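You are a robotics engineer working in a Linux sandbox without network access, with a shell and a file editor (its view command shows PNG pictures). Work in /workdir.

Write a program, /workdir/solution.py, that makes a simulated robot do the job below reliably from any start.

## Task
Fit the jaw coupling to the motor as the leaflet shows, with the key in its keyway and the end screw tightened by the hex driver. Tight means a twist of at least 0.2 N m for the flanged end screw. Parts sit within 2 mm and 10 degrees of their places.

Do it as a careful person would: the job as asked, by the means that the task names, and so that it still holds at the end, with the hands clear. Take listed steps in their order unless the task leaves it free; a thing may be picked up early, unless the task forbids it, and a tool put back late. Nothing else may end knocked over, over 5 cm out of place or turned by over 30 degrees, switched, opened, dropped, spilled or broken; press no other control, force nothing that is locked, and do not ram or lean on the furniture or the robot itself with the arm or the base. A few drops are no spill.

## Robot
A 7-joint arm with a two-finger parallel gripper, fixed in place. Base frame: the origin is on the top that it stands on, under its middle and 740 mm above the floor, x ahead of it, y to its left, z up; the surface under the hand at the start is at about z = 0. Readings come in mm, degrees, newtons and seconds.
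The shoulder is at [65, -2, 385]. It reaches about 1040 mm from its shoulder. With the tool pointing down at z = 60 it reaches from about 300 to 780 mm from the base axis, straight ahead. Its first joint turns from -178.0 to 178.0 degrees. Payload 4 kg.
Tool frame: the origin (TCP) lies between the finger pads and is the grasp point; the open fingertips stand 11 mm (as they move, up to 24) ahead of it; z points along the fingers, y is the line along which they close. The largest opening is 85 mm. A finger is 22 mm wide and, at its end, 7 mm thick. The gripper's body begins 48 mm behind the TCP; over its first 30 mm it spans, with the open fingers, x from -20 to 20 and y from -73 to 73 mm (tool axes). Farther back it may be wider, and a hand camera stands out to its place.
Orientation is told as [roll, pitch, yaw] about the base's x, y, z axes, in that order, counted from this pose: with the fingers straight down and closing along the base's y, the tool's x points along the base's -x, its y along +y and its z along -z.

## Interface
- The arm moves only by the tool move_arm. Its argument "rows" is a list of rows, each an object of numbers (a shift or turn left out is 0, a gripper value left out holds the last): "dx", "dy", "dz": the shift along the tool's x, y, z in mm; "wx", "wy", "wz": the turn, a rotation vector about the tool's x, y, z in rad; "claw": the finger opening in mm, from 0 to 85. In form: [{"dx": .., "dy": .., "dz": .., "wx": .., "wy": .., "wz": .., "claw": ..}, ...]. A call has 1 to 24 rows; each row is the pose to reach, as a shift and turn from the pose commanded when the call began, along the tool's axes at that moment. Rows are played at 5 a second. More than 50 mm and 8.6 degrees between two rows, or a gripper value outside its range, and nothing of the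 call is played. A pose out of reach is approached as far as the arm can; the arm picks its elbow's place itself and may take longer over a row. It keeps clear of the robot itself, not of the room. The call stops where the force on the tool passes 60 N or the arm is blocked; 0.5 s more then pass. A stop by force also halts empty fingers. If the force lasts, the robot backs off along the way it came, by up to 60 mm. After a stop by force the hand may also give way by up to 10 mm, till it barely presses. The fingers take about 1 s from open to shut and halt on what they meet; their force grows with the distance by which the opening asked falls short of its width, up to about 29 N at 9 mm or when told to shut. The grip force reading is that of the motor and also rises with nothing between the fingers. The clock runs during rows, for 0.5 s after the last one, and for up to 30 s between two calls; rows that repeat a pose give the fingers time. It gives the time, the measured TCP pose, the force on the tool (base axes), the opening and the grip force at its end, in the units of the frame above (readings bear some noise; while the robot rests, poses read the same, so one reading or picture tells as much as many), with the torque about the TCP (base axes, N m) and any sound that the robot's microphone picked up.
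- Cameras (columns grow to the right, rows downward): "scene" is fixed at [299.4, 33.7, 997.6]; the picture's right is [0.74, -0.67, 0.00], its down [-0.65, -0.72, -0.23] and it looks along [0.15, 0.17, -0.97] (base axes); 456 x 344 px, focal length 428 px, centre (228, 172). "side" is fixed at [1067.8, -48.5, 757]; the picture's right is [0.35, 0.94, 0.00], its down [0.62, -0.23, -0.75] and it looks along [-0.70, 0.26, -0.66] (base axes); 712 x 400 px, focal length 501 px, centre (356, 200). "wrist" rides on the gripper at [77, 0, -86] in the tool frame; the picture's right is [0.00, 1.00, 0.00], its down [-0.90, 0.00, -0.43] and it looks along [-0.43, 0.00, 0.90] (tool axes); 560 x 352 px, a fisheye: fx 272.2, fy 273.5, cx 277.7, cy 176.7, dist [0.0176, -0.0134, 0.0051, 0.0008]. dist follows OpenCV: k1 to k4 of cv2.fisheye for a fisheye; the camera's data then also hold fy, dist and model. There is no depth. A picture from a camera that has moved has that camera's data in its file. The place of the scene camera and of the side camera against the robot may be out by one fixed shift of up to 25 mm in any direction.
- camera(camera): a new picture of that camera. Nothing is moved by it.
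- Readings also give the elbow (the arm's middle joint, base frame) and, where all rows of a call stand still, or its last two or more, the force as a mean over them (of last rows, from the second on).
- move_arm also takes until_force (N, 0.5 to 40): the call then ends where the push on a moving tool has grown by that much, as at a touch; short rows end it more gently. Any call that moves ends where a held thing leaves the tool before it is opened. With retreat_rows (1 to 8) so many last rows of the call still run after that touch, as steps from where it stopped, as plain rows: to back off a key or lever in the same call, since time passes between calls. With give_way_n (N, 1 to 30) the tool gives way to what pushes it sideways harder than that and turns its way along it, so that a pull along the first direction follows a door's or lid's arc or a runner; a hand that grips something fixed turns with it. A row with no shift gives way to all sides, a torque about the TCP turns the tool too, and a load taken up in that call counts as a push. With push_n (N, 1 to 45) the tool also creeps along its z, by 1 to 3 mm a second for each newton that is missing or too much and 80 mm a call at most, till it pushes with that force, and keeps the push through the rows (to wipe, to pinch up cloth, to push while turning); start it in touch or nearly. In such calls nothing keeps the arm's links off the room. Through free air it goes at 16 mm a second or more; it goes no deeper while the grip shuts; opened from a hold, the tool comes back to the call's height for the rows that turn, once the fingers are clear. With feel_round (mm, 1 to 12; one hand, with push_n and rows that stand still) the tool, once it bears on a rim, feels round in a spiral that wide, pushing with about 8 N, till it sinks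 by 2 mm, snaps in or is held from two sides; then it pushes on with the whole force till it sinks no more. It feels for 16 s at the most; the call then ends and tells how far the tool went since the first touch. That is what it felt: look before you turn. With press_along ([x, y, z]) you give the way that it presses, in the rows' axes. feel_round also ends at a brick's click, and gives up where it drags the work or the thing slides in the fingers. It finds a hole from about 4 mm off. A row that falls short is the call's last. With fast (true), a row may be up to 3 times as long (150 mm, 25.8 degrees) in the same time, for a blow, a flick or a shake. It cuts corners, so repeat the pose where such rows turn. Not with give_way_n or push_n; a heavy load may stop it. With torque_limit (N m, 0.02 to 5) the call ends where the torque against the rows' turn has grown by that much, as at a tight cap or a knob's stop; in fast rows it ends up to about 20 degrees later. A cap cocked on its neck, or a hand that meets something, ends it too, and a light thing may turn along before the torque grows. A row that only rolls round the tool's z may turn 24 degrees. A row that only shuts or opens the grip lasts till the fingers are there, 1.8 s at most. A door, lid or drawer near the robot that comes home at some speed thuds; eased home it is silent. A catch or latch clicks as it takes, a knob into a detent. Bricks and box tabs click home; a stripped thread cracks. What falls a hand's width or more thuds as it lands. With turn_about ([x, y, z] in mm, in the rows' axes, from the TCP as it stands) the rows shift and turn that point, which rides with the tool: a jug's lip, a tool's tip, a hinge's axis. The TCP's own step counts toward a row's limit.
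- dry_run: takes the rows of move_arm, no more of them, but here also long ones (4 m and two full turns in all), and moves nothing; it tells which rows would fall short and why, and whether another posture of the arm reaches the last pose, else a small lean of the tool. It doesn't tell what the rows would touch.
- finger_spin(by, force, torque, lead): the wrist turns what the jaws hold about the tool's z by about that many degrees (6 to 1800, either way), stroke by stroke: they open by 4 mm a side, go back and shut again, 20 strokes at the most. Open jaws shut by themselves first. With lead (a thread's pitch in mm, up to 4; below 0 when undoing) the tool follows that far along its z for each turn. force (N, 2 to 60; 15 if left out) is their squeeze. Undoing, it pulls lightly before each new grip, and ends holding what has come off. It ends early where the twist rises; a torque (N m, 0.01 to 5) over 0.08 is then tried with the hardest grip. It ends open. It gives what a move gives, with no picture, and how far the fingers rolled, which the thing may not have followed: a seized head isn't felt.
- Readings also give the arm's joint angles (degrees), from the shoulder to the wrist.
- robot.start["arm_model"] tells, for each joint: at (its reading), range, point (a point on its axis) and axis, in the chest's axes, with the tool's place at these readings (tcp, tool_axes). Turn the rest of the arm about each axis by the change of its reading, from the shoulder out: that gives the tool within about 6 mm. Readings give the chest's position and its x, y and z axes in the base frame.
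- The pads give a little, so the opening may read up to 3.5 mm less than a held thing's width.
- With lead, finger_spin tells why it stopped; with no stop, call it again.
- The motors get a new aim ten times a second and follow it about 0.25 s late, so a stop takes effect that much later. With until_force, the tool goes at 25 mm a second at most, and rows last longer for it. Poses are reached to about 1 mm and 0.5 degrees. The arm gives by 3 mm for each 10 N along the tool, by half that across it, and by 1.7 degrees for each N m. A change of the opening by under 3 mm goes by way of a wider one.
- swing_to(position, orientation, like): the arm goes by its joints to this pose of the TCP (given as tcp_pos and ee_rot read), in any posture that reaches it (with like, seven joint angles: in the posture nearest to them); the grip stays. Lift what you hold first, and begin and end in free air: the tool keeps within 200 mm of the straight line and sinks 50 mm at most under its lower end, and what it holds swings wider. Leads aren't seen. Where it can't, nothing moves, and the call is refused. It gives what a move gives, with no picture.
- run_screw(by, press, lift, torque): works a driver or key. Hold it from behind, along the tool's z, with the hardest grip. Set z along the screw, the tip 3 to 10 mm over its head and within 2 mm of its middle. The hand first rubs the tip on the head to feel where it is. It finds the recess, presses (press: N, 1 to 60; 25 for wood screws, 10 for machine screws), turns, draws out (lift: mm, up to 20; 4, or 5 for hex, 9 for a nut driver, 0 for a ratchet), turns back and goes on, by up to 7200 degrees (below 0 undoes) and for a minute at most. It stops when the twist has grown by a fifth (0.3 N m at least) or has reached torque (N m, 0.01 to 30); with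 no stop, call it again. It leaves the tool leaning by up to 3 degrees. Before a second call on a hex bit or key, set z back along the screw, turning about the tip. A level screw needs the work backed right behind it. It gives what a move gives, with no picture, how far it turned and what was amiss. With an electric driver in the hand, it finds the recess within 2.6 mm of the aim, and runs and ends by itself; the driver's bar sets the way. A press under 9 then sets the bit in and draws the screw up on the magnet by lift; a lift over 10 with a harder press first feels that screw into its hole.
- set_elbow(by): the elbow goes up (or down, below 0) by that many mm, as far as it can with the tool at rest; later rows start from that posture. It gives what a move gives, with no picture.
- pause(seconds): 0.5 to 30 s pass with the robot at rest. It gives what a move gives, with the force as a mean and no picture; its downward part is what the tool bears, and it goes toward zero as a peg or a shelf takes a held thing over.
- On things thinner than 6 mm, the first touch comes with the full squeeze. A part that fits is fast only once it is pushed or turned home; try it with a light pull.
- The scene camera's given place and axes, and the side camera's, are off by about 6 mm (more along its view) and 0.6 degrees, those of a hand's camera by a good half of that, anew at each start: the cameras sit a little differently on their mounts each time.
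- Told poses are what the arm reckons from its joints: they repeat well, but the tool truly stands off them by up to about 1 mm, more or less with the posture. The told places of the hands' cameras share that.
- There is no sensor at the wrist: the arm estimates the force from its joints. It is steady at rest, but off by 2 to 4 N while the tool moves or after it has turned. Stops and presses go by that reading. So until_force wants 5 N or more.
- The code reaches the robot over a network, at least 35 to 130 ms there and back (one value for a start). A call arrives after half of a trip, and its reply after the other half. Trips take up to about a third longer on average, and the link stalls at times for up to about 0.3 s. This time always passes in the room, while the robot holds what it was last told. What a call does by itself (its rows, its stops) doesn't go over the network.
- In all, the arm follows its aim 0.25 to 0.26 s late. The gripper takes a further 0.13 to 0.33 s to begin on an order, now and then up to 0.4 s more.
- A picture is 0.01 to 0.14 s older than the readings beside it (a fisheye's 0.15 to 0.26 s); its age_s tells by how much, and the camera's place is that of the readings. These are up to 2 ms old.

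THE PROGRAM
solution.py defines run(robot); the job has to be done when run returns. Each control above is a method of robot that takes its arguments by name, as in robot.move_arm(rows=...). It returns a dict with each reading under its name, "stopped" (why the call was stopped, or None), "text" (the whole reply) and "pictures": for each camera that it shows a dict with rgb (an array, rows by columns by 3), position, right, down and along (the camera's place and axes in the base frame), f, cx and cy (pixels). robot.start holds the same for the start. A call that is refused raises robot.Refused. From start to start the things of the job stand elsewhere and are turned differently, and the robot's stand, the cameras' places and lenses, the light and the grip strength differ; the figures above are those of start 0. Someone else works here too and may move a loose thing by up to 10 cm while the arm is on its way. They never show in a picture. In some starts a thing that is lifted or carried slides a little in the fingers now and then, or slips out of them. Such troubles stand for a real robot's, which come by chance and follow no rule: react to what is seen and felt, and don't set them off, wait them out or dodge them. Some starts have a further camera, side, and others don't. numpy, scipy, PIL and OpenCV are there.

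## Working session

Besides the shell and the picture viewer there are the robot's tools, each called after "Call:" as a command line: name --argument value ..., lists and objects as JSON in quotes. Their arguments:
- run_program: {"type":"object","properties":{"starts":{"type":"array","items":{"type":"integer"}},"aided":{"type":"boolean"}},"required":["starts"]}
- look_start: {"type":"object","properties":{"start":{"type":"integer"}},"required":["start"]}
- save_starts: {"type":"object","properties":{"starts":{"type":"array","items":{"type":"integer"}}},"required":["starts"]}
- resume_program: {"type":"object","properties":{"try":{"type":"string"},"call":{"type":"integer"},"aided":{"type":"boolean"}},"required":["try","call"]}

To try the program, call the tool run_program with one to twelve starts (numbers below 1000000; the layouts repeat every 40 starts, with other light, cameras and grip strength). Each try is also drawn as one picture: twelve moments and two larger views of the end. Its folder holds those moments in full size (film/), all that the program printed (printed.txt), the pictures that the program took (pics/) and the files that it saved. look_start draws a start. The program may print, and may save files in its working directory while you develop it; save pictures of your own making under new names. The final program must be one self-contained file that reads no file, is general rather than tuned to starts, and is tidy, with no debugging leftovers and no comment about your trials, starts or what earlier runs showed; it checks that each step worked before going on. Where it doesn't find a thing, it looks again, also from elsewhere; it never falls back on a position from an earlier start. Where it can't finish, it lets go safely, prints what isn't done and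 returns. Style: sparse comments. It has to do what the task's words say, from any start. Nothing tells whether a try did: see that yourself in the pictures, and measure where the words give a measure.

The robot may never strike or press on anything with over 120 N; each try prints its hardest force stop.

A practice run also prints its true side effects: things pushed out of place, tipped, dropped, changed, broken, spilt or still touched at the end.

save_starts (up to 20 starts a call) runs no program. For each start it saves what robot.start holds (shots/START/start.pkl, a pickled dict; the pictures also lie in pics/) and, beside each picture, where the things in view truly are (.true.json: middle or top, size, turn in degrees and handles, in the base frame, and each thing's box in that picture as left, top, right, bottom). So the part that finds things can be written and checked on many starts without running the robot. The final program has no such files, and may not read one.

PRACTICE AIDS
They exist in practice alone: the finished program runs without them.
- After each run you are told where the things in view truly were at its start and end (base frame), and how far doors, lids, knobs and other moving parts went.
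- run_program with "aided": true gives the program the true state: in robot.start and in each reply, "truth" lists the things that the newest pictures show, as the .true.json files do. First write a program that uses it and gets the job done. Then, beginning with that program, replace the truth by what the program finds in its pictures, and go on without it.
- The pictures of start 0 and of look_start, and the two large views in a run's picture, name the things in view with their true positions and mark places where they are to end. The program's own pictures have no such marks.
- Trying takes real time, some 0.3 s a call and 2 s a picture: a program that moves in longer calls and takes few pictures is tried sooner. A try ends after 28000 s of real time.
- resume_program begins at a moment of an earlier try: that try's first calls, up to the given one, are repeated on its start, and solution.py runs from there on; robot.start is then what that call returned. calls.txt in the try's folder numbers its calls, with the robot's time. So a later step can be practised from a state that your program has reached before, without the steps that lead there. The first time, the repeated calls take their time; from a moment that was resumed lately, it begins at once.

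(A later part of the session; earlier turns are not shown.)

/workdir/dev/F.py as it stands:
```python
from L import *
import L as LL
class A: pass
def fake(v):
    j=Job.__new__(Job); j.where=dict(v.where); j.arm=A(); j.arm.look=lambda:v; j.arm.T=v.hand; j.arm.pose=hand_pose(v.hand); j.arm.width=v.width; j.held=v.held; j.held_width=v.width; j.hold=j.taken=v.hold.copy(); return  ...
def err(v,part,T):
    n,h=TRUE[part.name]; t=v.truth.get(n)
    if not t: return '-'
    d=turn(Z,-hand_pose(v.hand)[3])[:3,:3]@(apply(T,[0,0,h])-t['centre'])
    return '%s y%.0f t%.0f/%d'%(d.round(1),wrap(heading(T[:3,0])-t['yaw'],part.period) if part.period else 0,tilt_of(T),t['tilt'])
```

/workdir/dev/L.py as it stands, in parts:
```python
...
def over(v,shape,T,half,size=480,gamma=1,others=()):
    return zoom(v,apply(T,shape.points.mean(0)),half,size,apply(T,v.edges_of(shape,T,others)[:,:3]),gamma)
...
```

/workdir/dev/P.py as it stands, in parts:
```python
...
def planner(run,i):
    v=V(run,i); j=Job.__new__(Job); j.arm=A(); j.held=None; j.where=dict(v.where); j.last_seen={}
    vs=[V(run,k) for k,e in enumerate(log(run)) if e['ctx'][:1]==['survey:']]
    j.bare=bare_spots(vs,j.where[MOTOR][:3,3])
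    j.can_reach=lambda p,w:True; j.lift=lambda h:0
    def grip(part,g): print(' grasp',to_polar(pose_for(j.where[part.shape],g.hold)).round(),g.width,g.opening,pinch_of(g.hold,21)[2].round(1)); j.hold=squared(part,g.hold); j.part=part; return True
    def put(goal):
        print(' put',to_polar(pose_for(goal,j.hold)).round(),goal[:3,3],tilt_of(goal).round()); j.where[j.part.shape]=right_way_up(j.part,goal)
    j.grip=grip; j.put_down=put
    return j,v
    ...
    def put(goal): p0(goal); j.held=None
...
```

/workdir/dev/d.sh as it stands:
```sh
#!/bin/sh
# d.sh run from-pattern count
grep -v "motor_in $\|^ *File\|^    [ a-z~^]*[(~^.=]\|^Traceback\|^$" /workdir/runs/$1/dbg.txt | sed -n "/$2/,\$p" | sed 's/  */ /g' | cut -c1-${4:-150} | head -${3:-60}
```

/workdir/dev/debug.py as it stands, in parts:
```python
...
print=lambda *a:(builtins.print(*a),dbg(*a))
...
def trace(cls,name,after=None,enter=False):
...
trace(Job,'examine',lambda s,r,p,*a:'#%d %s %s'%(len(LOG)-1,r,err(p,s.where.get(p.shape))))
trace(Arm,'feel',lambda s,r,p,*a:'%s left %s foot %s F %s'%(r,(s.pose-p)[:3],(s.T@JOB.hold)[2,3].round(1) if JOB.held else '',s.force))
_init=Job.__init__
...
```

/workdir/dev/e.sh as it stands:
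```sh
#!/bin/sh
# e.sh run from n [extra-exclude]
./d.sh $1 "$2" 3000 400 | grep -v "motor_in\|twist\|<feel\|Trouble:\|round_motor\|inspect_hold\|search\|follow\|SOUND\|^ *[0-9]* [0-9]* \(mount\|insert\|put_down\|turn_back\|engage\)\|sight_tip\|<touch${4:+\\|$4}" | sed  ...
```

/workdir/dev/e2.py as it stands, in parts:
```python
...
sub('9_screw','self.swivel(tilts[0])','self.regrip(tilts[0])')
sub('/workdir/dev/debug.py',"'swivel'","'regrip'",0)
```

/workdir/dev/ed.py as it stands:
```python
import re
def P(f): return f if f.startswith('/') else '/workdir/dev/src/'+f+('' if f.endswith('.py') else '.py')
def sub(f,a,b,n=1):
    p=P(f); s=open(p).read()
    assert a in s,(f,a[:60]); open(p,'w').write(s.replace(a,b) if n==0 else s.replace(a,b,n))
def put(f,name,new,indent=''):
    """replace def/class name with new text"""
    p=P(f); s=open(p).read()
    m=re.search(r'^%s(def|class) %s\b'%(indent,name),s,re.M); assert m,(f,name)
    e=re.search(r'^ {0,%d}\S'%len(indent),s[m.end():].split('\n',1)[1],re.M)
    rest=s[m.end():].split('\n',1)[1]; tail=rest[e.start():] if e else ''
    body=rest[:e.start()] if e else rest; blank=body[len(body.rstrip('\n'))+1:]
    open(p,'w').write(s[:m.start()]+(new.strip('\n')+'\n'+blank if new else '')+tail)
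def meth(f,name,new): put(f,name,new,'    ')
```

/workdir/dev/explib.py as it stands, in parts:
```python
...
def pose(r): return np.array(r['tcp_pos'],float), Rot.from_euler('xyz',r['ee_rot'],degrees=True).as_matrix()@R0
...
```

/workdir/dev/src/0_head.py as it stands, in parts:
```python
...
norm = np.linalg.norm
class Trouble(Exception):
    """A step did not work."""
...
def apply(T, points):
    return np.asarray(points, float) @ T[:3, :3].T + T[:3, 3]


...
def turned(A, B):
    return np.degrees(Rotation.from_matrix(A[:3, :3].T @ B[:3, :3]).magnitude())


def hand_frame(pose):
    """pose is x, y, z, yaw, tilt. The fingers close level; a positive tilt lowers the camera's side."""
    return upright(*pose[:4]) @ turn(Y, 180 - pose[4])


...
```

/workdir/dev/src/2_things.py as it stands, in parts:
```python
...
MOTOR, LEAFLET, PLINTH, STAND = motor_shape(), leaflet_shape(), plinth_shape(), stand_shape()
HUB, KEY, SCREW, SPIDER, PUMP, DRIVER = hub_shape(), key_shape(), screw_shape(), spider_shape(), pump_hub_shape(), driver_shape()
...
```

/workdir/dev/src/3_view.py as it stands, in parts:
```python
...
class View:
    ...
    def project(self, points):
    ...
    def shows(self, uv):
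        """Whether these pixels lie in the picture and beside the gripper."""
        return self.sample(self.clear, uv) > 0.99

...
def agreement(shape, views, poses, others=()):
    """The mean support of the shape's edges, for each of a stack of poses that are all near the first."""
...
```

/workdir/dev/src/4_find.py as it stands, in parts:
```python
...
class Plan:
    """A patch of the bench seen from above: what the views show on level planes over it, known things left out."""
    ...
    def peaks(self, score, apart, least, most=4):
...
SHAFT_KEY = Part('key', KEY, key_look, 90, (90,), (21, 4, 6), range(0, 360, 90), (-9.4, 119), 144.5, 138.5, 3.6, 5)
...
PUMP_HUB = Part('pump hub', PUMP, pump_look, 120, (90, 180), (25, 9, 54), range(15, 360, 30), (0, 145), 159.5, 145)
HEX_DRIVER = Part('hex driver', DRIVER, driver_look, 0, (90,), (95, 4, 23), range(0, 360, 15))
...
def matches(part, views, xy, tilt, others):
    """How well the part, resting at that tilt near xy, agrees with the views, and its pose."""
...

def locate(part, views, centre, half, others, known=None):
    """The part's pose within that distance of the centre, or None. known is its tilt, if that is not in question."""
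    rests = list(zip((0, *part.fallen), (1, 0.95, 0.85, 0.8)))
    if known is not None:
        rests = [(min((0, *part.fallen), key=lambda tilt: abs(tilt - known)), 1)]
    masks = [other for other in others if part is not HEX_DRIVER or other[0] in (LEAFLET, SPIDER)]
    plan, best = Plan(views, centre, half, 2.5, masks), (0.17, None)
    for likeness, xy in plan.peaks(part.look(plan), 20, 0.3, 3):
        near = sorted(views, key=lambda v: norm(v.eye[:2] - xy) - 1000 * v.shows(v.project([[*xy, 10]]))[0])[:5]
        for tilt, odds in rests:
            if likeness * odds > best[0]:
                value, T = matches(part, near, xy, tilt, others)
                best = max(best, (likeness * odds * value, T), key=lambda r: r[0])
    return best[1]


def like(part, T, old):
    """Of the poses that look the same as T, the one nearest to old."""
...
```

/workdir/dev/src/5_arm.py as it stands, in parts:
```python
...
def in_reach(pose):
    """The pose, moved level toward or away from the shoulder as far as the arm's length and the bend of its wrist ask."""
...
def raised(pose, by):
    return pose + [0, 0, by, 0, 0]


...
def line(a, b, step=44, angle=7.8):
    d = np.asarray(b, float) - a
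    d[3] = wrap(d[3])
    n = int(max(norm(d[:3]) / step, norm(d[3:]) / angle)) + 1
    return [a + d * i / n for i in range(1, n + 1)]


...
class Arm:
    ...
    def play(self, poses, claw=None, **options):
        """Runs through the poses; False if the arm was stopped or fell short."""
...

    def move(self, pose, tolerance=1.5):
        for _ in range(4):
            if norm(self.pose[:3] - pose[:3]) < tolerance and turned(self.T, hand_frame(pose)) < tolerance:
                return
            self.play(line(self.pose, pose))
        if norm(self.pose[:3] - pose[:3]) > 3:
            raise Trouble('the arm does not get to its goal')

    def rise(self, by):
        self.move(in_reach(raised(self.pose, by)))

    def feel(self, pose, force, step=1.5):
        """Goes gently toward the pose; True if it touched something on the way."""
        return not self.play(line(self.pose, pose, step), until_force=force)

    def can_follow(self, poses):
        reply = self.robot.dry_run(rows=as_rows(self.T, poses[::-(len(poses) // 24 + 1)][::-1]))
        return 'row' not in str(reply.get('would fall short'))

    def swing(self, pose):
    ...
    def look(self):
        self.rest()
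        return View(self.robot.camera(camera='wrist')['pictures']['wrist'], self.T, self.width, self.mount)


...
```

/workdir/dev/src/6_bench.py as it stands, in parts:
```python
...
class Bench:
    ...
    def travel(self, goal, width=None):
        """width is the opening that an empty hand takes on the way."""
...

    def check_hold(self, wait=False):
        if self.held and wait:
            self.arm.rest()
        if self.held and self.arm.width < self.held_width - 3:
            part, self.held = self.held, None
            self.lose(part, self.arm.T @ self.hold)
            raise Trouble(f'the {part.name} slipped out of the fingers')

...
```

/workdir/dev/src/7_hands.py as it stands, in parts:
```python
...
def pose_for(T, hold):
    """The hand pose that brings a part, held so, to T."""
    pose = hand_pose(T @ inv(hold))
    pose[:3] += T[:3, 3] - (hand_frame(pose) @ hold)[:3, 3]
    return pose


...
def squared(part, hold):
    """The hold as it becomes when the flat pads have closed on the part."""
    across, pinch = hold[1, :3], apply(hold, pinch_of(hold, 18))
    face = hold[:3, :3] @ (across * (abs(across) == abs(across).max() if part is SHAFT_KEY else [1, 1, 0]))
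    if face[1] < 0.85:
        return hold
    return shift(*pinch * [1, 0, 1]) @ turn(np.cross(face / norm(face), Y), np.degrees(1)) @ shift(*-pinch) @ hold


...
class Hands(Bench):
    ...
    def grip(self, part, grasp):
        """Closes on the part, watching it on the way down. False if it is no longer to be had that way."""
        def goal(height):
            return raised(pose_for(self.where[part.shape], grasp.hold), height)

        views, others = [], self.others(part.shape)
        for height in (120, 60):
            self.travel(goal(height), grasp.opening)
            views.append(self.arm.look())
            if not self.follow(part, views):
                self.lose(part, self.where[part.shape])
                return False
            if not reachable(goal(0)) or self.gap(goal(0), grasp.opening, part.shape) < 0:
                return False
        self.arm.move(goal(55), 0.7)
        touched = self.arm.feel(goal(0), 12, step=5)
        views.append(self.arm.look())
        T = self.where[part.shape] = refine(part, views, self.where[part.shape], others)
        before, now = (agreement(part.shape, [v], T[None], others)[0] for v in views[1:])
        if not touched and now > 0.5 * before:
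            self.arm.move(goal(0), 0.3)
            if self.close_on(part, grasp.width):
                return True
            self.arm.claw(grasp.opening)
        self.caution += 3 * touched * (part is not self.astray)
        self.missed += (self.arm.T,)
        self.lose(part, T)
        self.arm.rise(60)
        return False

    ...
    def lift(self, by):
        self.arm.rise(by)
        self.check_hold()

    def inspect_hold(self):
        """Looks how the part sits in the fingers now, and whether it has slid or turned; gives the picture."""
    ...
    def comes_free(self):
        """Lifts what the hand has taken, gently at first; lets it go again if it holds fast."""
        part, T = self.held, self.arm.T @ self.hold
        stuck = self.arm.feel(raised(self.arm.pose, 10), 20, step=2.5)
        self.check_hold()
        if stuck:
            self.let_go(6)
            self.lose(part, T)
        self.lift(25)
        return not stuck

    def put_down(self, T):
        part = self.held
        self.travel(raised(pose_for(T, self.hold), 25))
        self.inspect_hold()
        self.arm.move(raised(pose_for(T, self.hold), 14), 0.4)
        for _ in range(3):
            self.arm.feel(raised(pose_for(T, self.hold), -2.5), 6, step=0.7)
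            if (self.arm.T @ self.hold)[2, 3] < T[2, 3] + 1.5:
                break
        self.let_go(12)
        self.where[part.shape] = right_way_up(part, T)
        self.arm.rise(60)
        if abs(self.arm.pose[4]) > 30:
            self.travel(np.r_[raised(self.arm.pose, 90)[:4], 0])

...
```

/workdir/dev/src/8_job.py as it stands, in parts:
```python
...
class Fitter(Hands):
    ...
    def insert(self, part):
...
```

Call:
run_program --starts '[27,28,29,30,31,32,34,35,36,37,38,16]' --aided true

```text
start 27: the program ran to its end; ended at 1046 s after 745 calls; force stops 0; side effects: none; picture: runs/038_start27/film.png
truly, at the start (base frame, mm): motor hub middle [507.0, 26.0, 20.0], turned 172.0 degrees; shaft key middle [561.0, 113.0, 12.0], turned 46.0 degrees; coupling spider middle [377.0, 127.0, 8.0], turned -84.0 degrees; pump hub middle [415.0, 342.0, 20.0], turned -104.0 degrees; flanged end screw middle [810.0, 167.0, 11.0], turned -144.0 degrees
truly, at the end (base frame, mm): motor hub middle [550.0, 210.0, 139.0], turned 0.0 degrees; shaft key middle [550.0, 201.0, 131.0], turned 92.0 degrees; coupling spider middle [551.0, 210.0, 152.0], turned -60.0 degrees; pump hub middle [551.0, 210.0, 165.0], turned -119.0 degrees; flanged end screw middle [550.0, 210.0, 141.0], turned 117.0 degrees; hex driver middle [776.0, 243.0, 71.0], turned -10.0 degrees; parts block middle [726.0, 265.0, 17.0], turned -24.0 degrees; leaflet middle [609.0, 535.0, 133.0], turned 3.0 degrees
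Trouble: the spider slipped out of the fingers.
The coupling is fitted and the end screw is tight.

start 28: the program ran to its end; ended at 905 s after 693 calls; force stops 0; side effects: none; picture: runs/038_start28/film.png
truly, at the start (base frame, mm): motor hub middle [346.0, 269.0, 20.0], turned -63.0 degrees; shaft key middle [478.0, 142.0, 12.0], turned 47.0 degrees; coupling spider middle [658.0, 162.0, 8.0], turned -39.0 degrees; pump hub middle [723.0, 416.0, 20.0], turned 134.0 degrees; flanged end screw middle [370.0, 36.0, 11.0], turned -16.0 degrees; hex driver middle [357.0, -19.0, 71.0], turned -134.0 degrees; parts block middle [395.0, 21.0, 17.0], turned -134.0 degrees; lid middle [495.0, -396.0, 153.0], turned -120.0 degrees; leaflet middle [787.0, 9.0, 133.0], turned -151.0 degrees; penetrating oil can middle [495.0, -396.0, 81.0], turned -120.0 degrees
truly, at the end (base frame, mm): motor hub middle [537.0, 240.0, 139.0], turned -134.0 degrees; coupling spider middle [537.0, 241.0, 152.0], turned -15.0 degrees; pump hub middle [538.0, 241.0, 165.0], turned 105.0 degrees; flanged end screw middle [537.0, 240.0, 141.0], turned 112.0 degrees; hex driver middle [358.0, -19.0, 71.0], turned -40.0 degrees; leaflet middle [787.0, 9.0, 133.0], turned -151.0 degrees; parts block middle [395.0, 20.0, 17.0], turned -134.0 degrees
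The coupling is fitted and the end screw is tight.

start 29: the program ran to its end; ended at 880 s after 674 calls; force stops 0; side effects: none; picture: runs/038_start29/film.png
truly, at the start (base frame, mm): motor hub middle [797.0, 224.0, 20.0], turned 162.0 degrees; coupling spider middle [709.0, 220.0, 8.0], turned 15.0 degrees; pump hub middle [529.0, 53.0, 20.0], turned 65.0 degrees; flanged end screw middle [436.0, 220.0, 11.0], turned -70.0 degrees; hex driver middle [252.0, 295.0, 71.0], turned 154.0 degrees; parts block middle [301.0, 271.0, 17.0], turned 154.0 degrees; leaflet middle [539.0, -131.0, 133.0], turned 175.0 degrees
truly, at the end (base frame, mm): motor hub middle [550.0, 190.0, 139.0], turned -180.0 degrees; coupling spider middle [551.0, 191.0, 152.0], turned 0.0 degrees; pump hub middle [551.0, 191.0, 165.0], turned 180.0 degrees; flanged end screw middle [550.0, 190.0, 141.0], turned 127.0 degrees; leaflet middle [539.0, -131.0, 133.0], turned 175.0 degrees; hex driver middle [251.0, 297.0, 71.0], turned -7.0 degrees; parts block middle [301.0, 272.0, 17.0], turned 153.0 degrees
The coupling is fitted and the end screw is tight.

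start 30: the program ran to its end; ended at 1445 s after 1108 calls; force stops 0; side effects: none; picture: runs/038_start30/film.png
truly, at the start (base frame, mm): motor hub middle [390.0, -10.0, 20.0], turned -73.0 degrees; shaft key middle [698.0, -137.0, 12.0], turned -36.0 degrees; coupling spider middle [474.0, -190.0, 8.0], turned 21.0 degrees; pump hub middle [380.0, 123.0, 20.0], turned 77.0 degrees; flanged end screw middle [712.0, -26.0, 11.0], turned -173.0 degrees; leaflet middle [609.0, 355.0, 133.0], turned -13.0 degrees
truly, at the end (base frame, mm): motor hub middle [550.0, 10.0, 139.0], turned 0.0 degrees; shaft key middle [550.0, 1.0, 131.0], turned 1.0 degrees; coupling spider middle [550.0, 10.0, 152.0], turned 60.0 degrees; pump hub middle [550.0, 9.0, 165.0], turned 0.0 degrees; flanged end screw middle [550.0, 10.0, 141.0], turned -175.0 degrees; hex driver middle [786.0, 105.0, 71.0], turned -177.0 degrees; parts block middle [734.0, 124.0, 17.0], turned -20.0 degrees; leaflet middle [609.0, 355.0, 133.0], turned -13.0 degrees
Trouble: the end screw stops short of its seat.
Trouble: the arm does not get to its goal.
Trouble: the hex driver slipped out of the fingers.
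Trouble: the driver has not stayed in its stand.
Trouble: the driver has not stayed in its stand.
Trouble: the hex driver slipped out of the fingers.
The coupling is fitted and the end screw is tight.

start 31: the program ran to its end; ended at 1181 s after 902 calls; force stops 0; side effects: none; picture: runs/038_start31/film.png
truly, at the start (base frame, mm): motor hub middle [639.0, 448.0, 20.0], turned 144.0 degrees; shaft key middle [388.0, 119.0, 12.0], turned -4.0 degrees; coupling spider middle [640.0, 34.0, 8.0], turned -41.0 degrees; pump hub middle [786.0, 198.0, 20.0], turned -137.0 degrees; flanged end screw middle [464.0, -53.0, 11.0], turned -44.0 degrees; hex driver middle [302.0, -33.0, 71.0], turned -138.0 degrees; parts block middle [343.0, 4.0, 17.0], turned -138.0 degrees
truly, at the end (base frame, mm): motor hub middle [538.0, 169.0, 139.0], turned -134.0 degrees; shaft key middle [531.0, 176.0, 131.0], turned -45.0 degrees; coupling spider middle [537.0, 170.0, 152.0], turned -14.0 degrees; pump hub middle [538.0, 169.0, 165.0], turned -15.0 degrees; flanged end screw middle [537.0, 170.0, 141.0], turned 15.0 degrees; hex driver middle [299.0, -32.0, 71.0], turned -56.0 degrees; leaflet middle [826.0, -19.0, 133.0], turned -136.0 degrees; parts block middle [343.0, 3.0, 17.0], turned -138.0 degrees
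Trouble: the end screw slipped out of the fingers.
Trouble: the end screw slipped out of the fingers.
Trouble: the pump hub slipped out of the fingers.
Trouble: the pump hub slipped out of the fingers.
The coupling is fitted and the end screw is tight.

start 32: the program ran to its end; ended at 928 s after 681 calls; force stops 0; side effects: none; picture: runs/038_start32/film.png
truly, at the start (base frame, mm): motor hub middle [744.0, 267.0, 20.0], turned -106.0 degrees; shaft key middle [410.0, -9.0, 12.0], turned 40.0 degrees; coupling spider middle [704.0, 370.0, 8.0], turned -144.0 degrees; pump hub middle [580.0, 34.0, 20.0], turned 2.0 degrees; flanged end screw middle [441.0, 77.0, 11.0], turned 104.0 degrees; hex driver middle [281.0, -22.0, 71.0], turned -132.0 degrees; leaflet middle [676.0, -97.0, 133.0], turned -132.0 degrees; lid middle [495.0, -467.0, 153.0], turned -120.0 degrees; parts block middle [318.0, 19.0, 17.0], turned -132.0 degrees
truly, at the end (base frame, mm): motor hub middle [537.0, 170.0, 139.0], turned -135.0 degrees; shaft key middle [531.0, 176.0, 131.0], turned 132.0 degrees; coupling spider middle [538.0, 169.0, 152.0], turned -135.0 degrees; pump hub middle [538.0, 169.0, 165.0], turned 105.0 degrees; flanged end screw middle [537.0, 170.0, 141.0], turned 140.0 degrees; leaflet middle [676.0, -97.0, 133.0], turned -132.0 degrees; hex driver middle [280.0, -25.0, 71.0], turned -104.0 degrees; parts block middle [318.0, 18.0, 17.0], turned -131.0 degrees
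The coupling is fitted and the end screw is tight.

start 34: the program ran to its end; ended at 889 s after 648 calls; force stops 0; side effects: none; picture: runs/038_start34/film.png
truly, at the start (base frame, mm): motor hub middle [742.0, 449.0, 20.0], turned 146.0 degrees; coupling spider middle [691.0, 307.0, 8.0], turned -137.0 degrees; pump hub middle [671.0, 110.0, 20.0], turned 24.0 degrees; flanged end screw middle [435.0, 59.0, 11.0], turned -20.0 degrees; hex driver middle [421.0, -59.0, 71.0], turned -136.0 degrees; lid middle [495.0, -467.0, 153.0], turned -120.0 degrees; leaflet middle [680.0, -105.0, 133.0], turned -132.0 degrees; penetrating oil can middle [495.0, -467.0, 81.0], turned -120.0 degrees; parts block middle [461.0, -21.0, 17.0], turned -136.0 degrees
truly, at the end (base frame, mm): motor hub middle [538.0, 170.0, 139.0], turned -135.0 degrees; coupling spider middle [538.0, 170.0, 152.0], turned -135.0 degrees; pump hub middle [538.0, 170.0, 165.0], turned 106.0 degrees; flanged end screw middle [537.0, 170.0, 141.0], turned -2.0 degrees; hex driver middle [421.0, -57.0, 71.0], turned 12.0 degrees; leaflet middle [680.0, -105.0, 133.0], turned -132.0 degrees; parts block middle [461.0, -21.0, 17.0], turned -136.0 degrees
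The coupling is fitted and the end screw is tight.

start 35: the program ran to its end; ended at 941 s after 684 calls; force stops 0; side effects: none; picture: runs/038_start35/film.png
truly, at the start (base frame, mm): motor hub middle [705.0, 122.0, 20.0], turned 141.0 degrees; shaft key middle [451.0, 124.0, 12.0], turned -15.0 degrees; coupling spider middle [799.0, 361.0, 8.0], turned 163.0 degrees; pump hub middle [543.0, 426.0, 20.0], turned 86.0 degrees; flanged end screw middle [333.0, 174.0, 11.0], turned -47.0 degrees; hex driver middle [438.0, -37.0, 71.0], turned -163.0 degrees; parts block middle [491.0, -21.0, 17.0], turned -163.0 degrees; leaflet middle [878.0, 46.0, 133.0], turned -136.0 degrees
truly, at the end (base frame, mm): motor hub middle [573.0, 205.0, 139.0], turned -134.0 degrees; shaft key middle [566.0, 211.0, 131.0], turned 47.0 degrees; coupling spider middle [573.0, 205.0, 152.0], turned 165.0 degrees; pump hub middle [573.0, 205.0, 165.0], turned 105.0 degrees; flanged end screw middle [573.0, 205.0, 141.0], turned -56.0 degrees; hex driver middle [439.0, -37.0, 71.0], turned -69.0 degrees; parts block middle [491.0, -21.0, 17.0], turned -163.0 degrees; leaflet middle [878.0, 46.0, 133.0], turned -136.0 degrees
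The coupling is fitted and the end screw is tight.

start 36: the program ran to its end; ended at 927 s after 663 calls; force stops 0; side effects: none; picture: runs/038_start36/film.png
truly, at the start (base frame, mm): motor hub middle [406.0, 395.0, 20.0], turned -75.0 degrees; shaft key middle [575.0, 128.0, 12.0], turned 152.0 degrees; coupling spider middle [565.0, 388.0, 8.0], turned -160.0 degrees; pump hub middle [295.0, 360.0, 20.0], turned -129.0 degrees; flanged end screw middle [708.0, 311.0, 11.0], turned 130.0 degrees; leaflet middle [416.0, 567.0, 133.0], turned 5.0 degrees
truly, at the end (base frame, mm): motor hub middle [500.0, 260.0, 139.0], turned 0.0 degrees; shaft key middle [500.0, 251.0, 131.0], turned 93.0 degrees; coupling spider middle [501.0, 261.0, 152.0], turned 179.0 degrees; pump hub middle [501.0, 261.0, 165.0], turned -120.0 degrees; flanged end screw middle [500.0, 260.0, 141.0], turned 123.0 degrees; hex driver middle [782.0, 189.0, 71.0], turned -153.0 degrees; parts block middle [733.0, 164.0, 17.0], turned 28.0 degrees; leaflet middle [416.0, 567.0, 133.0], turned 5.0 degrees
The coupling is fitted and the end screw is tight.

start 37: the program ran to its end; ended at 880 s after 632 calls; force stops 0; side effects: none; picture: runs/038_start37/film.png
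truly, at the start (base frame, mm): motor hub middle [560.0, 511.0, 20.0], turned 111.0 degrees; shaft key middle [564.0, 64.0, 12.0], turned -24.0 degrees; coupling spider middle [412.0, 355.0, 8.0], turned -105.0 degrees; pump hub middle [616.0, 122.0, 20.0], turned 122.0 degrees; flanged end screw middle [515.0, 18.0, 11.0], turned 87.0 degrees; hex driver middle [347.0, 91.0, 71.0], turned -101.0 degrees; leaflet middle [642.0, -95.0, 133.0], turned -130.0 degrees; parts block middle [358.0, 145.0, 17.0], turned -101.0 degrees
truly, at the end (base frame, mm): motor hub middle [502.0, 205.0, 139.0], turned -134.0 degrees; shaft key middle [495.0, 212.0, 131.0], turned 44.0 degrees; coupling spider middle [502.0, 205.0, 152.0], turned -135.0 degrees; pump hub middle [503.0, 204.0, 165.0], turned 105.0 degrees; flanged end screw middle [502.0, 205.0, 141.0], turned 112.0 degrees; hex driver middle [348.0, 90.0, 71.0], turned -48.0 degrees; parts block middle [358.0, 144.0, 17.0], turned -101.0 degrees; leaflet middle [642.0, -95.0, 133.0], turned -130.0 degrees
The coupling is fitted and the end screw is tight.

start 38: the program ran to its end; ended at 1008 s after 734 calls; force stops 0; side effects: none; picture: runs/038_start38/film.png
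truly, at the start (base frame, mm): motor hub middle [412.0, 214.0, 20.0], turned 88.0 degrees; shaft key middle [495.0, 157.0, 12.0], turned 110.0 degrees; coupling spider middle [626.0, 331.0, 8.0], turned -46.0 degrees; pump hub middle [545.0, 66.0, 20.0], turned 17.0 degrees; flanged end screw middle [382.0, 84.0, 11.0], turned -35.0 degrees
truly, at the end (base frame, mm): motor hub middle [573.0, 205.0, 139.0], turned -135.0 degrees; shaft key middle [567.0, 211.0, 131.0], turned 135.0 degrees; coupling spider middle [573.0, 205.0, 152.0], turned -76.0 degrees; pump hub middle [574.0, 205.0, 165.0], turned 104.0 degrees; flanged end screw middle [573.0, 205.0, 141.0], turned -16.0 degrees; leaflet middle [724.0, -68.0, 133.0], turned -150.0 degrees; hex driver middle [341.0, -1.0, 71.0], turned -87.0 degrees; parts block middle [380.0, 39.0, 17.0], turned -135.0 degrees
Trouble: the pump hub could not be picked up.
The coupling is fitted and the end screw is tight.

start 16: the program ran to its end; ended at 1483 s after 1177 calls; force stops 1, the hardest at 66 N; side effects: none; picture: runs/038_start16/film.png
truly, at the start (base frame, mm): motor hub middle [620.0, 374.0, 20.0], turned -23.0 degrees; shaft key middle [442.0, 130.0, 12.0], turned 58.0 degrees; coupling spider middle [667.0, 279.0, 8.0], turned -76.0 degrees; pump hub middle [781.0, 250.0, 20.0], turned 146.0 degrees; flanged end screw middle [583.0, -14.0, 11.0], turned -151.0 degrees; hex driver middle [377.0, 179.0, 71.0], turned -135.0 degrees; parts block middle [416.0, 218.0, 17.0], turned -135.0 degrees
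truly, at the end (base frame, mm): motor hub middle [572.0, 205.0, 139.0], turned -135.0 degrees; coupling spider middle [573.0, 205.0, 152.0], turned -75.0 degrees; pump hub middle [1285.0, 319.0, 28.0], turned 16.0 degrees; flanged end screw middle [573.0, 205.0, 141.0], turned 165.0 degrees; hex driver middle [377.0, 180.0, 71.0], turned -103.0 degrees; parts block middle [416.0, 218.0, 17.0], turned -135.0 degrees; leaflet middle [804.0, -73.0, 133.0], turned -150.0 degrees
Trouble: the end screw slipped out of the fingers.
Trouble: the end screw slipped out of the fingers.
Trouble: the end screw slipped out of the fingers.
Trouble: the end screw slipped out of the fingers.
Trouble: the pump hub slipped out of the fingers.
Trouble: the arm does not get to its goal.
Trouble: the pump hub sits askew in the fingers.
Trouble: the pump hub slipped out of the fingers.
Trouble: the pump hub slipped out of the fingers.
Trouble: the pump hub slipped out of the fingers.
Not done: fit the pump hub.
```

```bash
cd /workdir/dev; ./e.sh 038_start16 "mount end" 26 ; echo ...; ./e.sh 038_start16 "mount pump" 60
```

```text
200 <grip True polar[523. -2. 42. 2. 0.]w 8.5/25
204 TROUBLE in insert the end screw slipped out of the fingers
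205 STOP move_arm stopped in row 1: the held thing left the tool;[573.8, 206.1, 217.4][1.0, -2.2, 2.1]0.0
219 <examine #44 True err[-0.1 -1.3 0.4]yaw0 tilt 57/56
219 set_aside end screw 
235 <grip True polar[420. 16. 32. 48. -15.]w 23.2/40
265 <grip True polar[357. 8. 42. 8. -0.]w 8.7/25
269 STOP move_arm stopped in row 1: the held thing left the tool;[413.9, 47.8, 83.5][0.7, 1.0, 0.5]0.0
282 <examine #55 True err[0.3 -0.1 0.4]yaw0 tilt 57/56
282 set_aside end screw 
298 <grip True polar[378. -2. 32. 92. -0.]w 23.2/40
301 STOP move_arm stopped in row 10: the held thing left the tool;[455.2, -59.4, 67.1][-0.9, -0.2, -3.1]0.0
302 TROUBLE in put_down the end screw slipped out of the fingers
315 <examine #61 True err[-0.4 -1. 0.9]yaw0 tilt 141/141
315 set_aside end screw 
333 <grip True polar[394. -1. 29. -96. 30.]w 23.7/40
347 set_aside end screw 
363 <grip True polar[396. 2. 33. -40. -0.]w 23.2/40
394 <grip True polar[445. 3. 43. -3. 0.]w 9.7/25
395 TROUBLE in mount the end screw slipped out of the fingers
396 STOP move_arm stopped in row 1: the held thing left the tool;[505.3, 19.4, 114.1][0.8, -0.2, -0.5]0.0
409 <examine #75 True err[1. -1.3 0.3]yaw0 tilt 57/56
409 set_aside end screw 
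423 <grip True polar[431. -5. 33. 78. 0.]w 23.2/40
455 <grip True polar[427. -7. 42. 7. 0.]w 9.7/25
491 <offset_of(-2.67,0.00,0.78)[([573.0, 205.0, 147.0], -167.0, 0)]
...
860 set_aside pump hub 
873 <grip True polar[758. 19. 36. 5. -14.]w 54.7/70
906 <grip True polar[648. 7. 37. 10. 0.]w 53.1/70
912 STOP move_arm stopped in row 10: the held thing left the tool;[570.4, 205.6, 225.3][0.1, -0.9, -0.6]0.0
913 TROUBLE in insert the pump hub slipped out of the fingers
926 <examine #127 False -
970 <examine #138 True err[-0.7 0.8 -0.7]yaw-0 tilt 90/90
970 set_aside pump hub 
971 <odd_grasp(np.float64(25.30408685771608), np.float64(32.30408685771608), np.float64(4.4419553816398185))
989 <grip True polar[824. 12. 30. -41. -45.]w 25.5/32
993 lay_down
1000 STOP move_arm stopped in row 1: the force on the tool passed its limit at 66 N(the readings are from after the stop);[60
1001 TROUBLE in put_down the arm does not get to its goal
1005 lay_down
1018 TROUBLE in insert the pump hub sits askew in the fingers
1020 set_aside pump hub 
1037 <grip True polar[589. 3. 40. 86. 0.]w 53.1/70
1039 TROUBLE in set_aside the pump hub slipped out of the fingers
1040 STOP move_arm stopped in row 1: the held thing left the tool;[649.8, 36.2, 103.1][-0.2, 1.1, 0.2]0.0
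1054 <examine #150 True err[-0.1 -1.6 -0.4]yaw0 tilt 90/90
1054 set_aside pump hub 
1073 <grip True polar[567. 3. 39. 81. 0.]w 54.1/70
1087 set_aside pump hub 
1103 <grip True polar[571. 4. 36. -4. -45.]w 53.6/70
1135 <grip True polar[481. 2. 38. -36. 0.]w 53.1/70
1139 STOP move_arm stopped in row 1: the held thing left the tool;[542.2, 19.4, 78.6][-2.2, 0.7, -0.1]0.0
1152 <examine #165 True err[-0.4 -1.5 -0.5]yaw-0 tilt 0/0
1171 <grip True polar[483. 3. 37. -23. 0.]w 53.1/70
1175 STOP move_arm stopped in row 12: the held thing left the tool;[572.3, 205.9, 227.3][-0.3, 0.0, -1.5]0.0
1176 TROUBLE in insert the pump hub slipped out of the fingers
1177 Not done: fit the pump hub.
```

```bash
cd /workdir/dev && awk '$1>=985 && $1<=1020' ../runs/038_start16/dbg.txt | sed 's/  */ /g' | cut -c1-170; python3 - <<'E'
from P import *
r='038_start16'
ids=[k for k,e in enumerate(log(r)) if 975<e['call']<1020]; print(ids,[log(r)[k]['call'] for k in ids])
ims=[]
for k in ids[1:5]:
    v=V(r,k); T=v.hand@v.hold if v.held else v.where[PUMP]; ims.append(over(v,PUMP,T,110,330))
cv2.imwrite('/tmp/a.png',np.hstack(ims))
E
```

```text
 989 1254 <grip True polar [824. 12. 30. -41. -45.] w 25.5/32
 990 1255 <feel False left [-1. -0.3 -2.5] foot 34.6 F [-0.4 1.8 -4.3]
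 993 1259 lay_down
 994 1260 put_down [656.1 57.3 27.3] y-7
 997 1266 <inspect_hold #142 hold [ 19.54 -22.61 46.56] pitch -56.2 err[ 0.4 3.6 -6.1] yaw-5 tilt 91/90 a0.36
1000 1270 STOP move_arm stopped in row 1: the force on the tool passed its limit at 66 N (the readings are from after the stop); the commanded pose is now the measured on
1001 1271 TROUBLE in put_down the arm does not get to its goal
1001 1271 Trouble: the arm does not get to its goal.
1001 1271 mount pump hub
1005 1274 <inspect_hold #143 hold [ 16.73 -22.58 46.52] pitch -65.6 err[-1.8 4.2 -1.9] yaw-2 tilt 96/90 a0.37
1005 1274 insert pump hub
1005 1274 lay_down
1007 1276 put_down [656.1 57.3 27.1] y-8
1010 1280 <inspect_hold #144 hold [ 16.75 -22.55 46.55] pitch -65.6 err[-0.1 4.1 -2.3] yaw-10 tilt 90/90 a0.32
1015 1289 <feel False left [ 0.53 -0.48 0.53] foot 25.1 F [ 0.1 -1.2 -4.7]
1018 1292 TROUBLE in insert the pump hub sits askew in the fingers
1018 1292 Trouble: the pump hub sits askew in the fingers.
1020 1294 mount pump hub
1020 1294 set_aside pump hub 
[140, 141, 142, 143, 144] [977, 984, 997, 1005, 1010]
```

View /tmp/a.png

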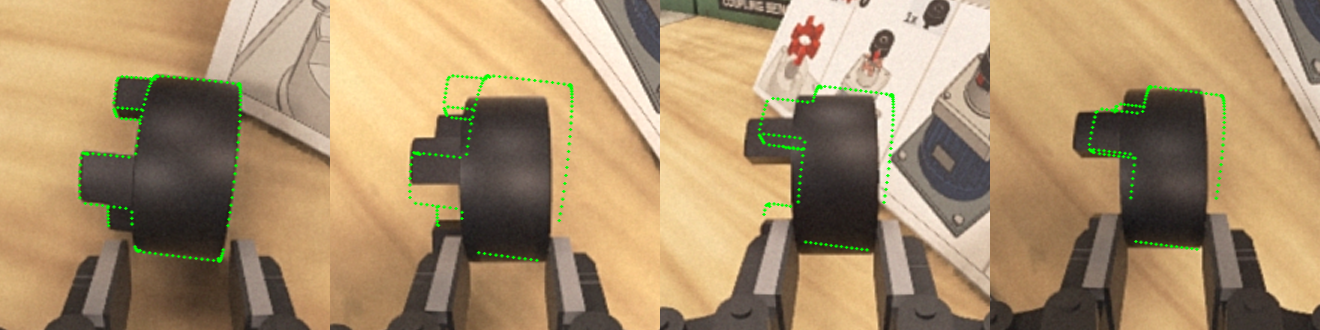

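```bash
cd /workdir/dev && python3 - <<'E'
from ed import *
sub('7_hands','''        self.travel(raised(pose_for(T, self.hold), 25))
        self.inspect_hold()
        self.arm.move(raised(pose_for(T, self.hold), 14), 0.4)
''','''        self.travel(raised(pose_for(T, self.hold), 35))
        self.inspect_hold()
        self.arm.feel(raised(pose_for(T, self.hold), 6), 6, step=3)
''')
sub('7_hands','''    face = hold[:3, :3] @ (across * (abs(across) == abs(across).max() if part is SHAFT_KEY else [1, 1, 0]))
''','''    flat = part is SHAFT_KEY or abs(across[2]) > 0.85
    face = hold[:3, :3] @ (across * (abs(across) == abs(across).max() if flat else [1, 1, 0]))
''')
E
./e.sh 038_start30 "tighten" 75 "<enter True"; ./e.sh 038_start38 "mount pump" 30
```

```text
260 tighten
279 <grip True polar[747. 8. 119. 7. -10.]w 24.0/39
306 regrip 0
311 <regrip tilt -0.4 hold[-0.12 -0.29 114.16]err[0.9 -0.3 0.6]yaw0 tilt 0/1
374 <enter False head[549.52 10.22 156.95]tip[548.82 11.11 165.65]
469 <enter False head[549.6 10.58 155.97]tip[551.33 11.02 162.06]
519 TROUBLE in tighten the end screw stops short of its seat
519 tighten
548 regrip 0
556 <regrip tilt 1.4 hold[1.09 0.57 118.9]err[-1.7 1.1 0.7]yaw0 tilt 0/1
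571 <enter False head[548.58 9.2 153.5]tip[548.95 8.14 160.01]
603 put_back
635 regrip 16
641 <regrip tilt 14.6 hold[18.63 -0.14 115.24]err[2.3 0.3 1.]yaw0 tilt 0/1
660 STOP move_arm stopped in row 1: the held thing left the tool;[792.9, 120.5, 161.2][0.4, -0.6, 1.6]0.0
666 TROUBLE in put_back the arm does not get to its goal
666 put_back
667 STOP move_arm stopped in row 3: the held thing left the tool;[787.9, 117.2, 162.9][-0.5, -0.9, 0.5]0.0
668 TROUBLE in put_back the hex driver slipped out of the fingers
669 put_back
682 <examine #76 True err[-0.9 -0.7 0.]yaw0 tilt 0/2
689 <grip False polar[744. 8. 180. 6. -10.]w 39.2/39
701 <examine #81 True err[-1.1 -0.7 0.]yaw0 tilt 0/2
708 <grip False polar[744. 8. 179. 6. -10.]w 38.7/39
720 <examine #86 True err[-1. -1. 0.]yaw0 tilt 0/2
736 <grip True polar[746. 8. 120. 6. -10.]w 23.1/39
798 TROUBLE in put_back the driver has not stayed in its stand
799 put_back
811 <examine #96 True err[-0.8 -2. 0.]yaw0 tilt 0/2
828 <grip True polar[734. 8. 119. 7. -10.]w 23.5/39
891 TROUBLE in put_back the driver has not stayed in its stand
892 put_back
904 <examine #106 True err[0.3 -1.9 0.]yaw0 tilt 0/2
920 <grip True polar[725. 8. 119. 7. -10.]w 23.5/39
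922 TROUBLE in put_back the hex driver slipped out of the fingers
923 STOP move_arm stopped in row 1: the held thing left the tool;[780.1, 119.4, 193.8][-0.6, 0.2, -0.4]0.0
925 put_back
937 <examine #112 True err[-0.6 -1.3 0.]yaw0 tilt 0/2
951 <grip True polar[724. 8. 119. 7. -10.]w 23.5/39
1006 <grip True polar[455. -25. 29. 16. -0.]w 53.2/69
1042 <offset_of(-0.28,-0.00,0.90)[([550.0, 10.0, 152.0], 59.0, 0)]
1042 <is_home True
1058 <grip True polar[342. 21. 36. 13. 0.]w 53.7/70
1107 <offset_of(0.37,-0.00,0.83)[([550.0, 9.0, 165.0], 0.0, 0)]
1107 <is_home True
1108 The coupling is fitted and the end screw is tight.
552 <grip False polar[489. 8. 157. 25. 0.]w 69.8/70
564 <examine #74 True err[-0.8 -0.6 -0.6]yaw0 tilt 0/0
568 <grip False polar[489. 8. 157. 24. 0.]w 69.8/70
580 <examine #78 True err[-0.7 -0.5 -0.6]yaw-0 tilt 0/0
584 <grip False polar[489. 8. 156. 24. 0.]w 69.8/70
596 <examine #82 True err[-0.6 -0.7 -0.8]yaw0 tilt 0/0
600 <grip False polar[489. 8. 156. 24. 0.]w 69.8/70
612 <examine #86 True err[-0.7 -0.6 -0.7]yaw0 tilt 0/0
616 <grip False polar[488. 8. 156. 25. -0.]w 69.8/70
628 <examine #90 True err[-0.6 -0.6 -0.6]yaw0 tilt 0/0
632 <grip False polar[490. 8. 156. 25. 0.]w 69.8/70
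644 <examine #94 True err[-0.6 -0.6 -0.5]yaw0 tilt 0/0
648 <grip False polar[490. 8. 157. 25. 0.]w 69.8/70
660 <examine #98 True err[-0.6 -0.7 -0.6]yaw-0 tilt 0/0
664 <grip False polar[489. 8. 157. 24. 0.]w 69.8/70
676 <examine #102 True err[-0.7 -0.8 -0.7]yaw0 tilt 0/0
680 <grip False polar[489. 8. 156. 25. -0.]w 69.8/70
680 TROUBLE in mount the pump hub could not be picked up
697 <grip True polar[489. 8. 36. -96. 0.]w 53.3/70
733 <offset_of(-0.02,0.00,0.85)[([574.0, 205.0, 165.0], 104.0, 0)]
733 <is_home True
734 The coupling is fitted and the end screw is tight.
```

```bash
cd /workdir/dev && awk '$1>=469 && $1<=521 || $1>=655 && $1<=668' ../runs/038_start30/dbg.txt | sed 's/  */ /g; s/^ [0-9]* [0-9]*//' | grep -v motor_in | cut -c1-130; python3 - <<'E'
from P import *
ims=[]
for r,k,p in (('038_start38',75,PUMP_HUB),('038_start30',78,HEX_DRIVER),('038_start30',93,HEX_DRIVER)):
    v=V(r,k); T=v.where[p.shape]; o=oth(v,p.shape); spot=apply(T,p.shape.middle)
    masks=[x for x in o if p is not HEX_DRIVER or x[0] in (LEAFLET,SPIDER)]
    plan=Plan([v],spot,130,2.5,masks); print(v.e['ctx'],plan.peaks(p.look(plan),20,0.05,3),spot,agreement(p.shape,[v],T[None],o))
    ims.append(cv2.resize(v.rgb[...,::-1],None,fx=0.8,fy=0.8))
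cv2.imwrite('/tmp/a.png',np.hstack(ims))
E
```

```text
 <feel False left [ 0.2 -0.1 -1.6] foot 162.1 F [ 0.4 -0.5 -1.2]
 <enter False head [549.6 10.58 155.97] tip [551.33 11.02 162.06]
 engage 313.59
 <sight_tip #61 hold [ -0.72 -0.3 118.85] err[-3.1 0.4 5.3] yaw0 tilt 1/0
 <feel True left [-0.4 0.21 19.13] foot 120.2 F [-0.9 -0.5 -0.3]
 <feel True left [ 0.4 0.11 19.03] foot 120.1 F [ 0.4 -0.2 0. ]
 <touch 120.1 for 116.1
 <sight_tip #62 hold [ -1.32 -0.49 122.87] err[-0.7 0.7 1. ] yaw0 tilt 1/1
 <feel True left [-0.45 -0.32 13.57] foot 154.6 F [-0.1 1.7 0.4]
 <feel True left [-0.35 -0.12 13.67] foot 154.6 F [-0.7 -0.8 0.6]
 <touch 154.6 for 156.0
 <feel False left [-0.37 0.03 2.6 ] foot 150.7 F [-0.5 -0.4 4.1]
 <enter True head [549.98 10.41 154.63] tip [549.38 10.38 150.74]
 <twist (-40,) tip [549.83 10.55 150.93] rel 93 w 23.1 t7 -0.11 F [-0.7 0.3 5.9]
 <twist (-40,) tip [550.08 10.57 150.63] rel 52 w 23.1 t7 0.07 F [-0.2 0.8 4.4]
 <twist (-40,) tip [550.22 10.97 150.54] rel 12 w 23.1 t7 0.22 F [0.5 1.4 6.2]
 <twist (-40,) tip [550.33 10.69 150.43] rel -28 w 23.1 t7 0.08 F [0.4 0.5 4.9]
 <twist (-40,) tip [550.45 10.15 150.23] rel -68 w 23.1 t7 0.05 F [-2. 1.9 6.3]
 <twist (-40,) tip [550.32 9.96 150.03] rel -108 w 23.1 t7 0.10 F [-1.3 -0.4 3.5]
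 <twist (14, 3) tip [550.42 10.1 150.04] rel -94 w 23.1 t7 -0.05 F [-1.6 0.4 4.5]
 turn_back
 <feel False left [-0.8 -0.2 -2. ] foot 156.7 F [ 1. 0.5 -1. ]
 <feel True left [-0.49 -0.69 4.1 ] foot 151.3 F [-0.8 -0.2 0.7]
 <enter True head [549.68 10.4 153.74] tip [549.14 10.24 151.34]
 <twist (-40,) tip [549.32 10.64 151.33] rel 106 w 23.1 t7 0.12 F [-2.7 0.9 6. ]
 <twist (-40,) tip [549.5 10.86 151.43] rel 67 w 23.1 t7 0.15 F [-2.8 1.4 7. ]
 <twist (-40,) tip [549.95 11.02 151.44] rel 27 w 23.1 t7 -0.12 F [-2. 2.8 4.1]
 <twist (-40,) tip [552. 10.29 151.14] rel -13 w 23.5 t7 -0.00 F [1.7 2.3 5.7]
 <twist (-10,) tip [551.27 10.22 151.03] rel -23 w 23.1 t7 -0.26 F [-0.2 0.4 5.2]
 <twist (-10,) tip [550.13 10.69 150.93] rel -33 w 24.0 t7 -0.10 F [-1.7 0.9 5.6]
 <twist (14, 3) tip [550.11 10.51 151.44] rel -20 w 24.0 t7 0.20 F [-1.7 2.6 1.7]
 <feel False left [-0.2 -0.1 0.4] foot 160.5 F [ 0.2 -0.3 -1.3]
 TROUBLE in tighten the end screw stops short of its seat
 Trouble: the end screw stops short of its seat.
 tighten
 engage 121.22
 <touch 13.0 for 12.0
 <sight_tip #73 hold [ 18.14 0.15 116.38] err[ 1. 0.8 -0.5] yaw0 tilt 1/1
 STOP move_arm stopped in row 1: the held thing left the tool; the commanded pose is now the measured one [792.9, 120.5, 161.2] [0
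 TROUBLE in put_back the arm does not get to its goal
 Trouble: the arm does not get to its goal.
 put_back
 STOP move_arm stopped in row 3: the held thing left the tool; the commanded pose is now the measured one [787.9, 117.2, 162.9] [-
 TROUBLE in put_back the hex driver slipped out of the fingers
 Trouble: the hex driver slipped out of the fingers.
['mount:pump hub', 'grip:pump hub'] [(0.3867979049682617, array([556.88,  74.34])), (0.20681437849998474, array([536.88,  81.84])), (0.18577294051647186, array([569.38, 101.84]))] [544.38  66.84  19.36] [0.85]
['put_back:', 'grip:hex driver'] [(1.0, array([762.21,  84.04])), (1.0, array([779.71,  96.54])), (1.0, array([757.21, 104.04]))] [799.71 109.04  71.15] [0.78]
['put_back:'] [(1.0, array([761.51,  92.77])), (0.9996929168701172, array([784.01, 102.77])), (0.7756470441818237, array([766.51, 112.77]))] [801.51 110.27  71.15] [0.24]
```

View /tmp/a.png

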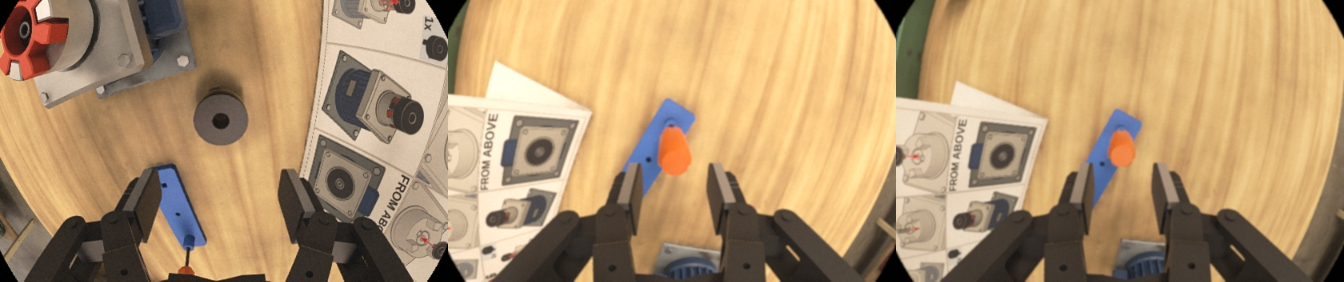

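```bash
cd /workdir/dev && awk '$1>=571 && $1<=603' ../runs/038_start30/dbg.txt | sed 's/  */ /g; s/^ [0-9]* [0-9]*//' | grep "twist\|enter" | cut -c1-110; python3 - <<'E'
from ed import *
import re,glob
put('4_find','locate','''def locate(part, views, centre, half, others, known=None):
    """The part's pose within that distance of the centre, or None. known is its tilt, if it is expected at the centre itself."""
    masks = [other for other in others if part is not HEX_DRIVER or other[0] in (LEAFLET, SPIDER)]
    plan, best = Plan(views, centre, half, 2.5, masks), (0.17, None)
    look = part.look(plan)
    spots, rests = plan.peaks(look, 20, 0.3, 3), list(zip((0, *part.fallen), (1, 0.95, 0.85, 0.8)))
    if known is not None:
        spots.insert(0, (max(look[norm(plan.xy - centre[:2], axis=-1) < 5].max(), 0.33), centre[:2]))
        rests = [(min((0, *part.fallen), key=lambda tilt: abs(tilt - known)), 1)]
    for likeness, xy in spots:
        near = sorted(views, key=lambda v: norm(v.eye[:2] - xy) - 1000 * v.shows(v.project([[*xy, 10]]))[0])[:5]
        for tilt, odds in rests:
            if likeness * odds > best[0]:
                value, T = matches(part, near, xy, tilt, others)
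                best = max(best, (likeness * odds * value, T), key=lambda r: r[0])
    return best[1]
''')
meth('5_arm','move',''); meth('5_arm','rise',''); meth('5_arm','feel',''); meth('7_hands','lift','')
sub('6_bench','''    def check_hold(self''','''    def move(self, pose, tolerance=1.5):
        arm = self.arm
        for _ in range(4):
            if norm(arm.pose[:3] - pose[:3]) < tolerance and turned(arm.T, hand_frame(pose)) < tolerance:
                return
            self.check_hold(wait=not arm.play([pose]))
        if norm(arm.pose[:3] - pose[:3]) > 3:
            raise Trouble('the arm does not get to its goal')

    def rise(self, by):
        self.move(in_reach(raised(self.arm.pose, by)))

    def feel(self, pose, force, step):
        """Goes gently toward the pose; True if it touched something on the way."""
        touched = not self.arm.play(line(self.arm.pose, pose, step), until_force=force)
        self.check_hold()
        return touched

    def check_hold(self''')
for f in sorted(glob.glob('src/[6-9]*.py')):
    s=open(f).read()
    s=s.replace('self.arm.move(','self.move(').replace('self.arm.rise(','self.rise(').replace('self.lift(','self.rise(').replace('self.arm.feel(','self.feel(')
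    s=re.sub(r'(self\.feel\(.*\)\n) +self\.check_hold\(\)\n',r'\1',s)
    open(f,'w').write(s)
s=open('debug.py').read().replace("trace(Arm,'feel',lambda s,r,p,*a:'%s left %s foot %s F %s'%(r,(s.pose-p)[:3],(s.T@JOB.hold)[2,3].round(1) if JOB.held else '',s.force))","trace(Job,'feel',lambda s,r,p,*a:'%s left %s foot %s F %s'%(r,(s.arm.pose-p)[:3],(s.arm.T@JOB.hold)[2,3].round(1) if JOB.held else '',s.arm.force))")
open('debug.py','w').write(s)
sub('/workdir/dev/P.py','j.lift=lambda h:0','j.rise=lambda h:0')
E
grep -n "check_hold" src/*.py | cut -c1-110; cat > t19.py <<'E'
from P import *
for r,k,p in (('038_start38',75,PUMP_HUB),('038_start30',78,HEX_DRIVER),('038_start30',93,HEX_DRIVER)):
    v=V(r,k); T=v.where[p.shape]; o=oth(v,p.shape); spot=apply(T,p.shape.middle)
    S=locate(p,[v],spot,130,o,0); print(apply(S,p.shape.middle)-spot)
E
python3 t19.py
```

```text
 <enter False head [548.58 9.2 153.5 ] tip [548.95 8.14 160.01]
 <enter True head [549.92 10.54 153.77] tip [550.96 9.79 149.92]
 <twist (-40,) tip [551.28 13.35 149.85] rel 80 w 24.0 t7 -0.44 F [0.1 3.2 3.8]
 <twist (-10,) tip [550.83 11.96 149.66] rel 70 w 23.1 t7 -0.25 F [-1.6 1.1 8.1]
 <twist (-10,) tip [550.54 11.15 149.39] rel 60 w 23.5 t7 -0.52 F [-1.2 0.2 6.6]
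 <twist (14, 3) tip [550.3 10.98 149.26] rel 73 w 23.5 t7 0.01 F [-0.3 1.7 1.1]
src/6_bench.py:55:            self.check_hold(wait=not arrived)
src/6_bench.py:67:            self.check_hold(wait=not arm.play([pose]))
src/6_bench.py:77:        self.check_hold()
src/6_bench.py:80:    def check_hold(self, wait=False):
src/7_hands.py:189:        self.check_hold()
src/9_screw.py:38:        self.check_hold()
src/9_screw.py:51:        self.check_hold()
src/9_screw.py:162:        self.check_hold()
[ 0.01 -0.37  0.07]
[ 0.86 -0.24  0.  ]
[-11.64  -4.62  -0.  ]
```

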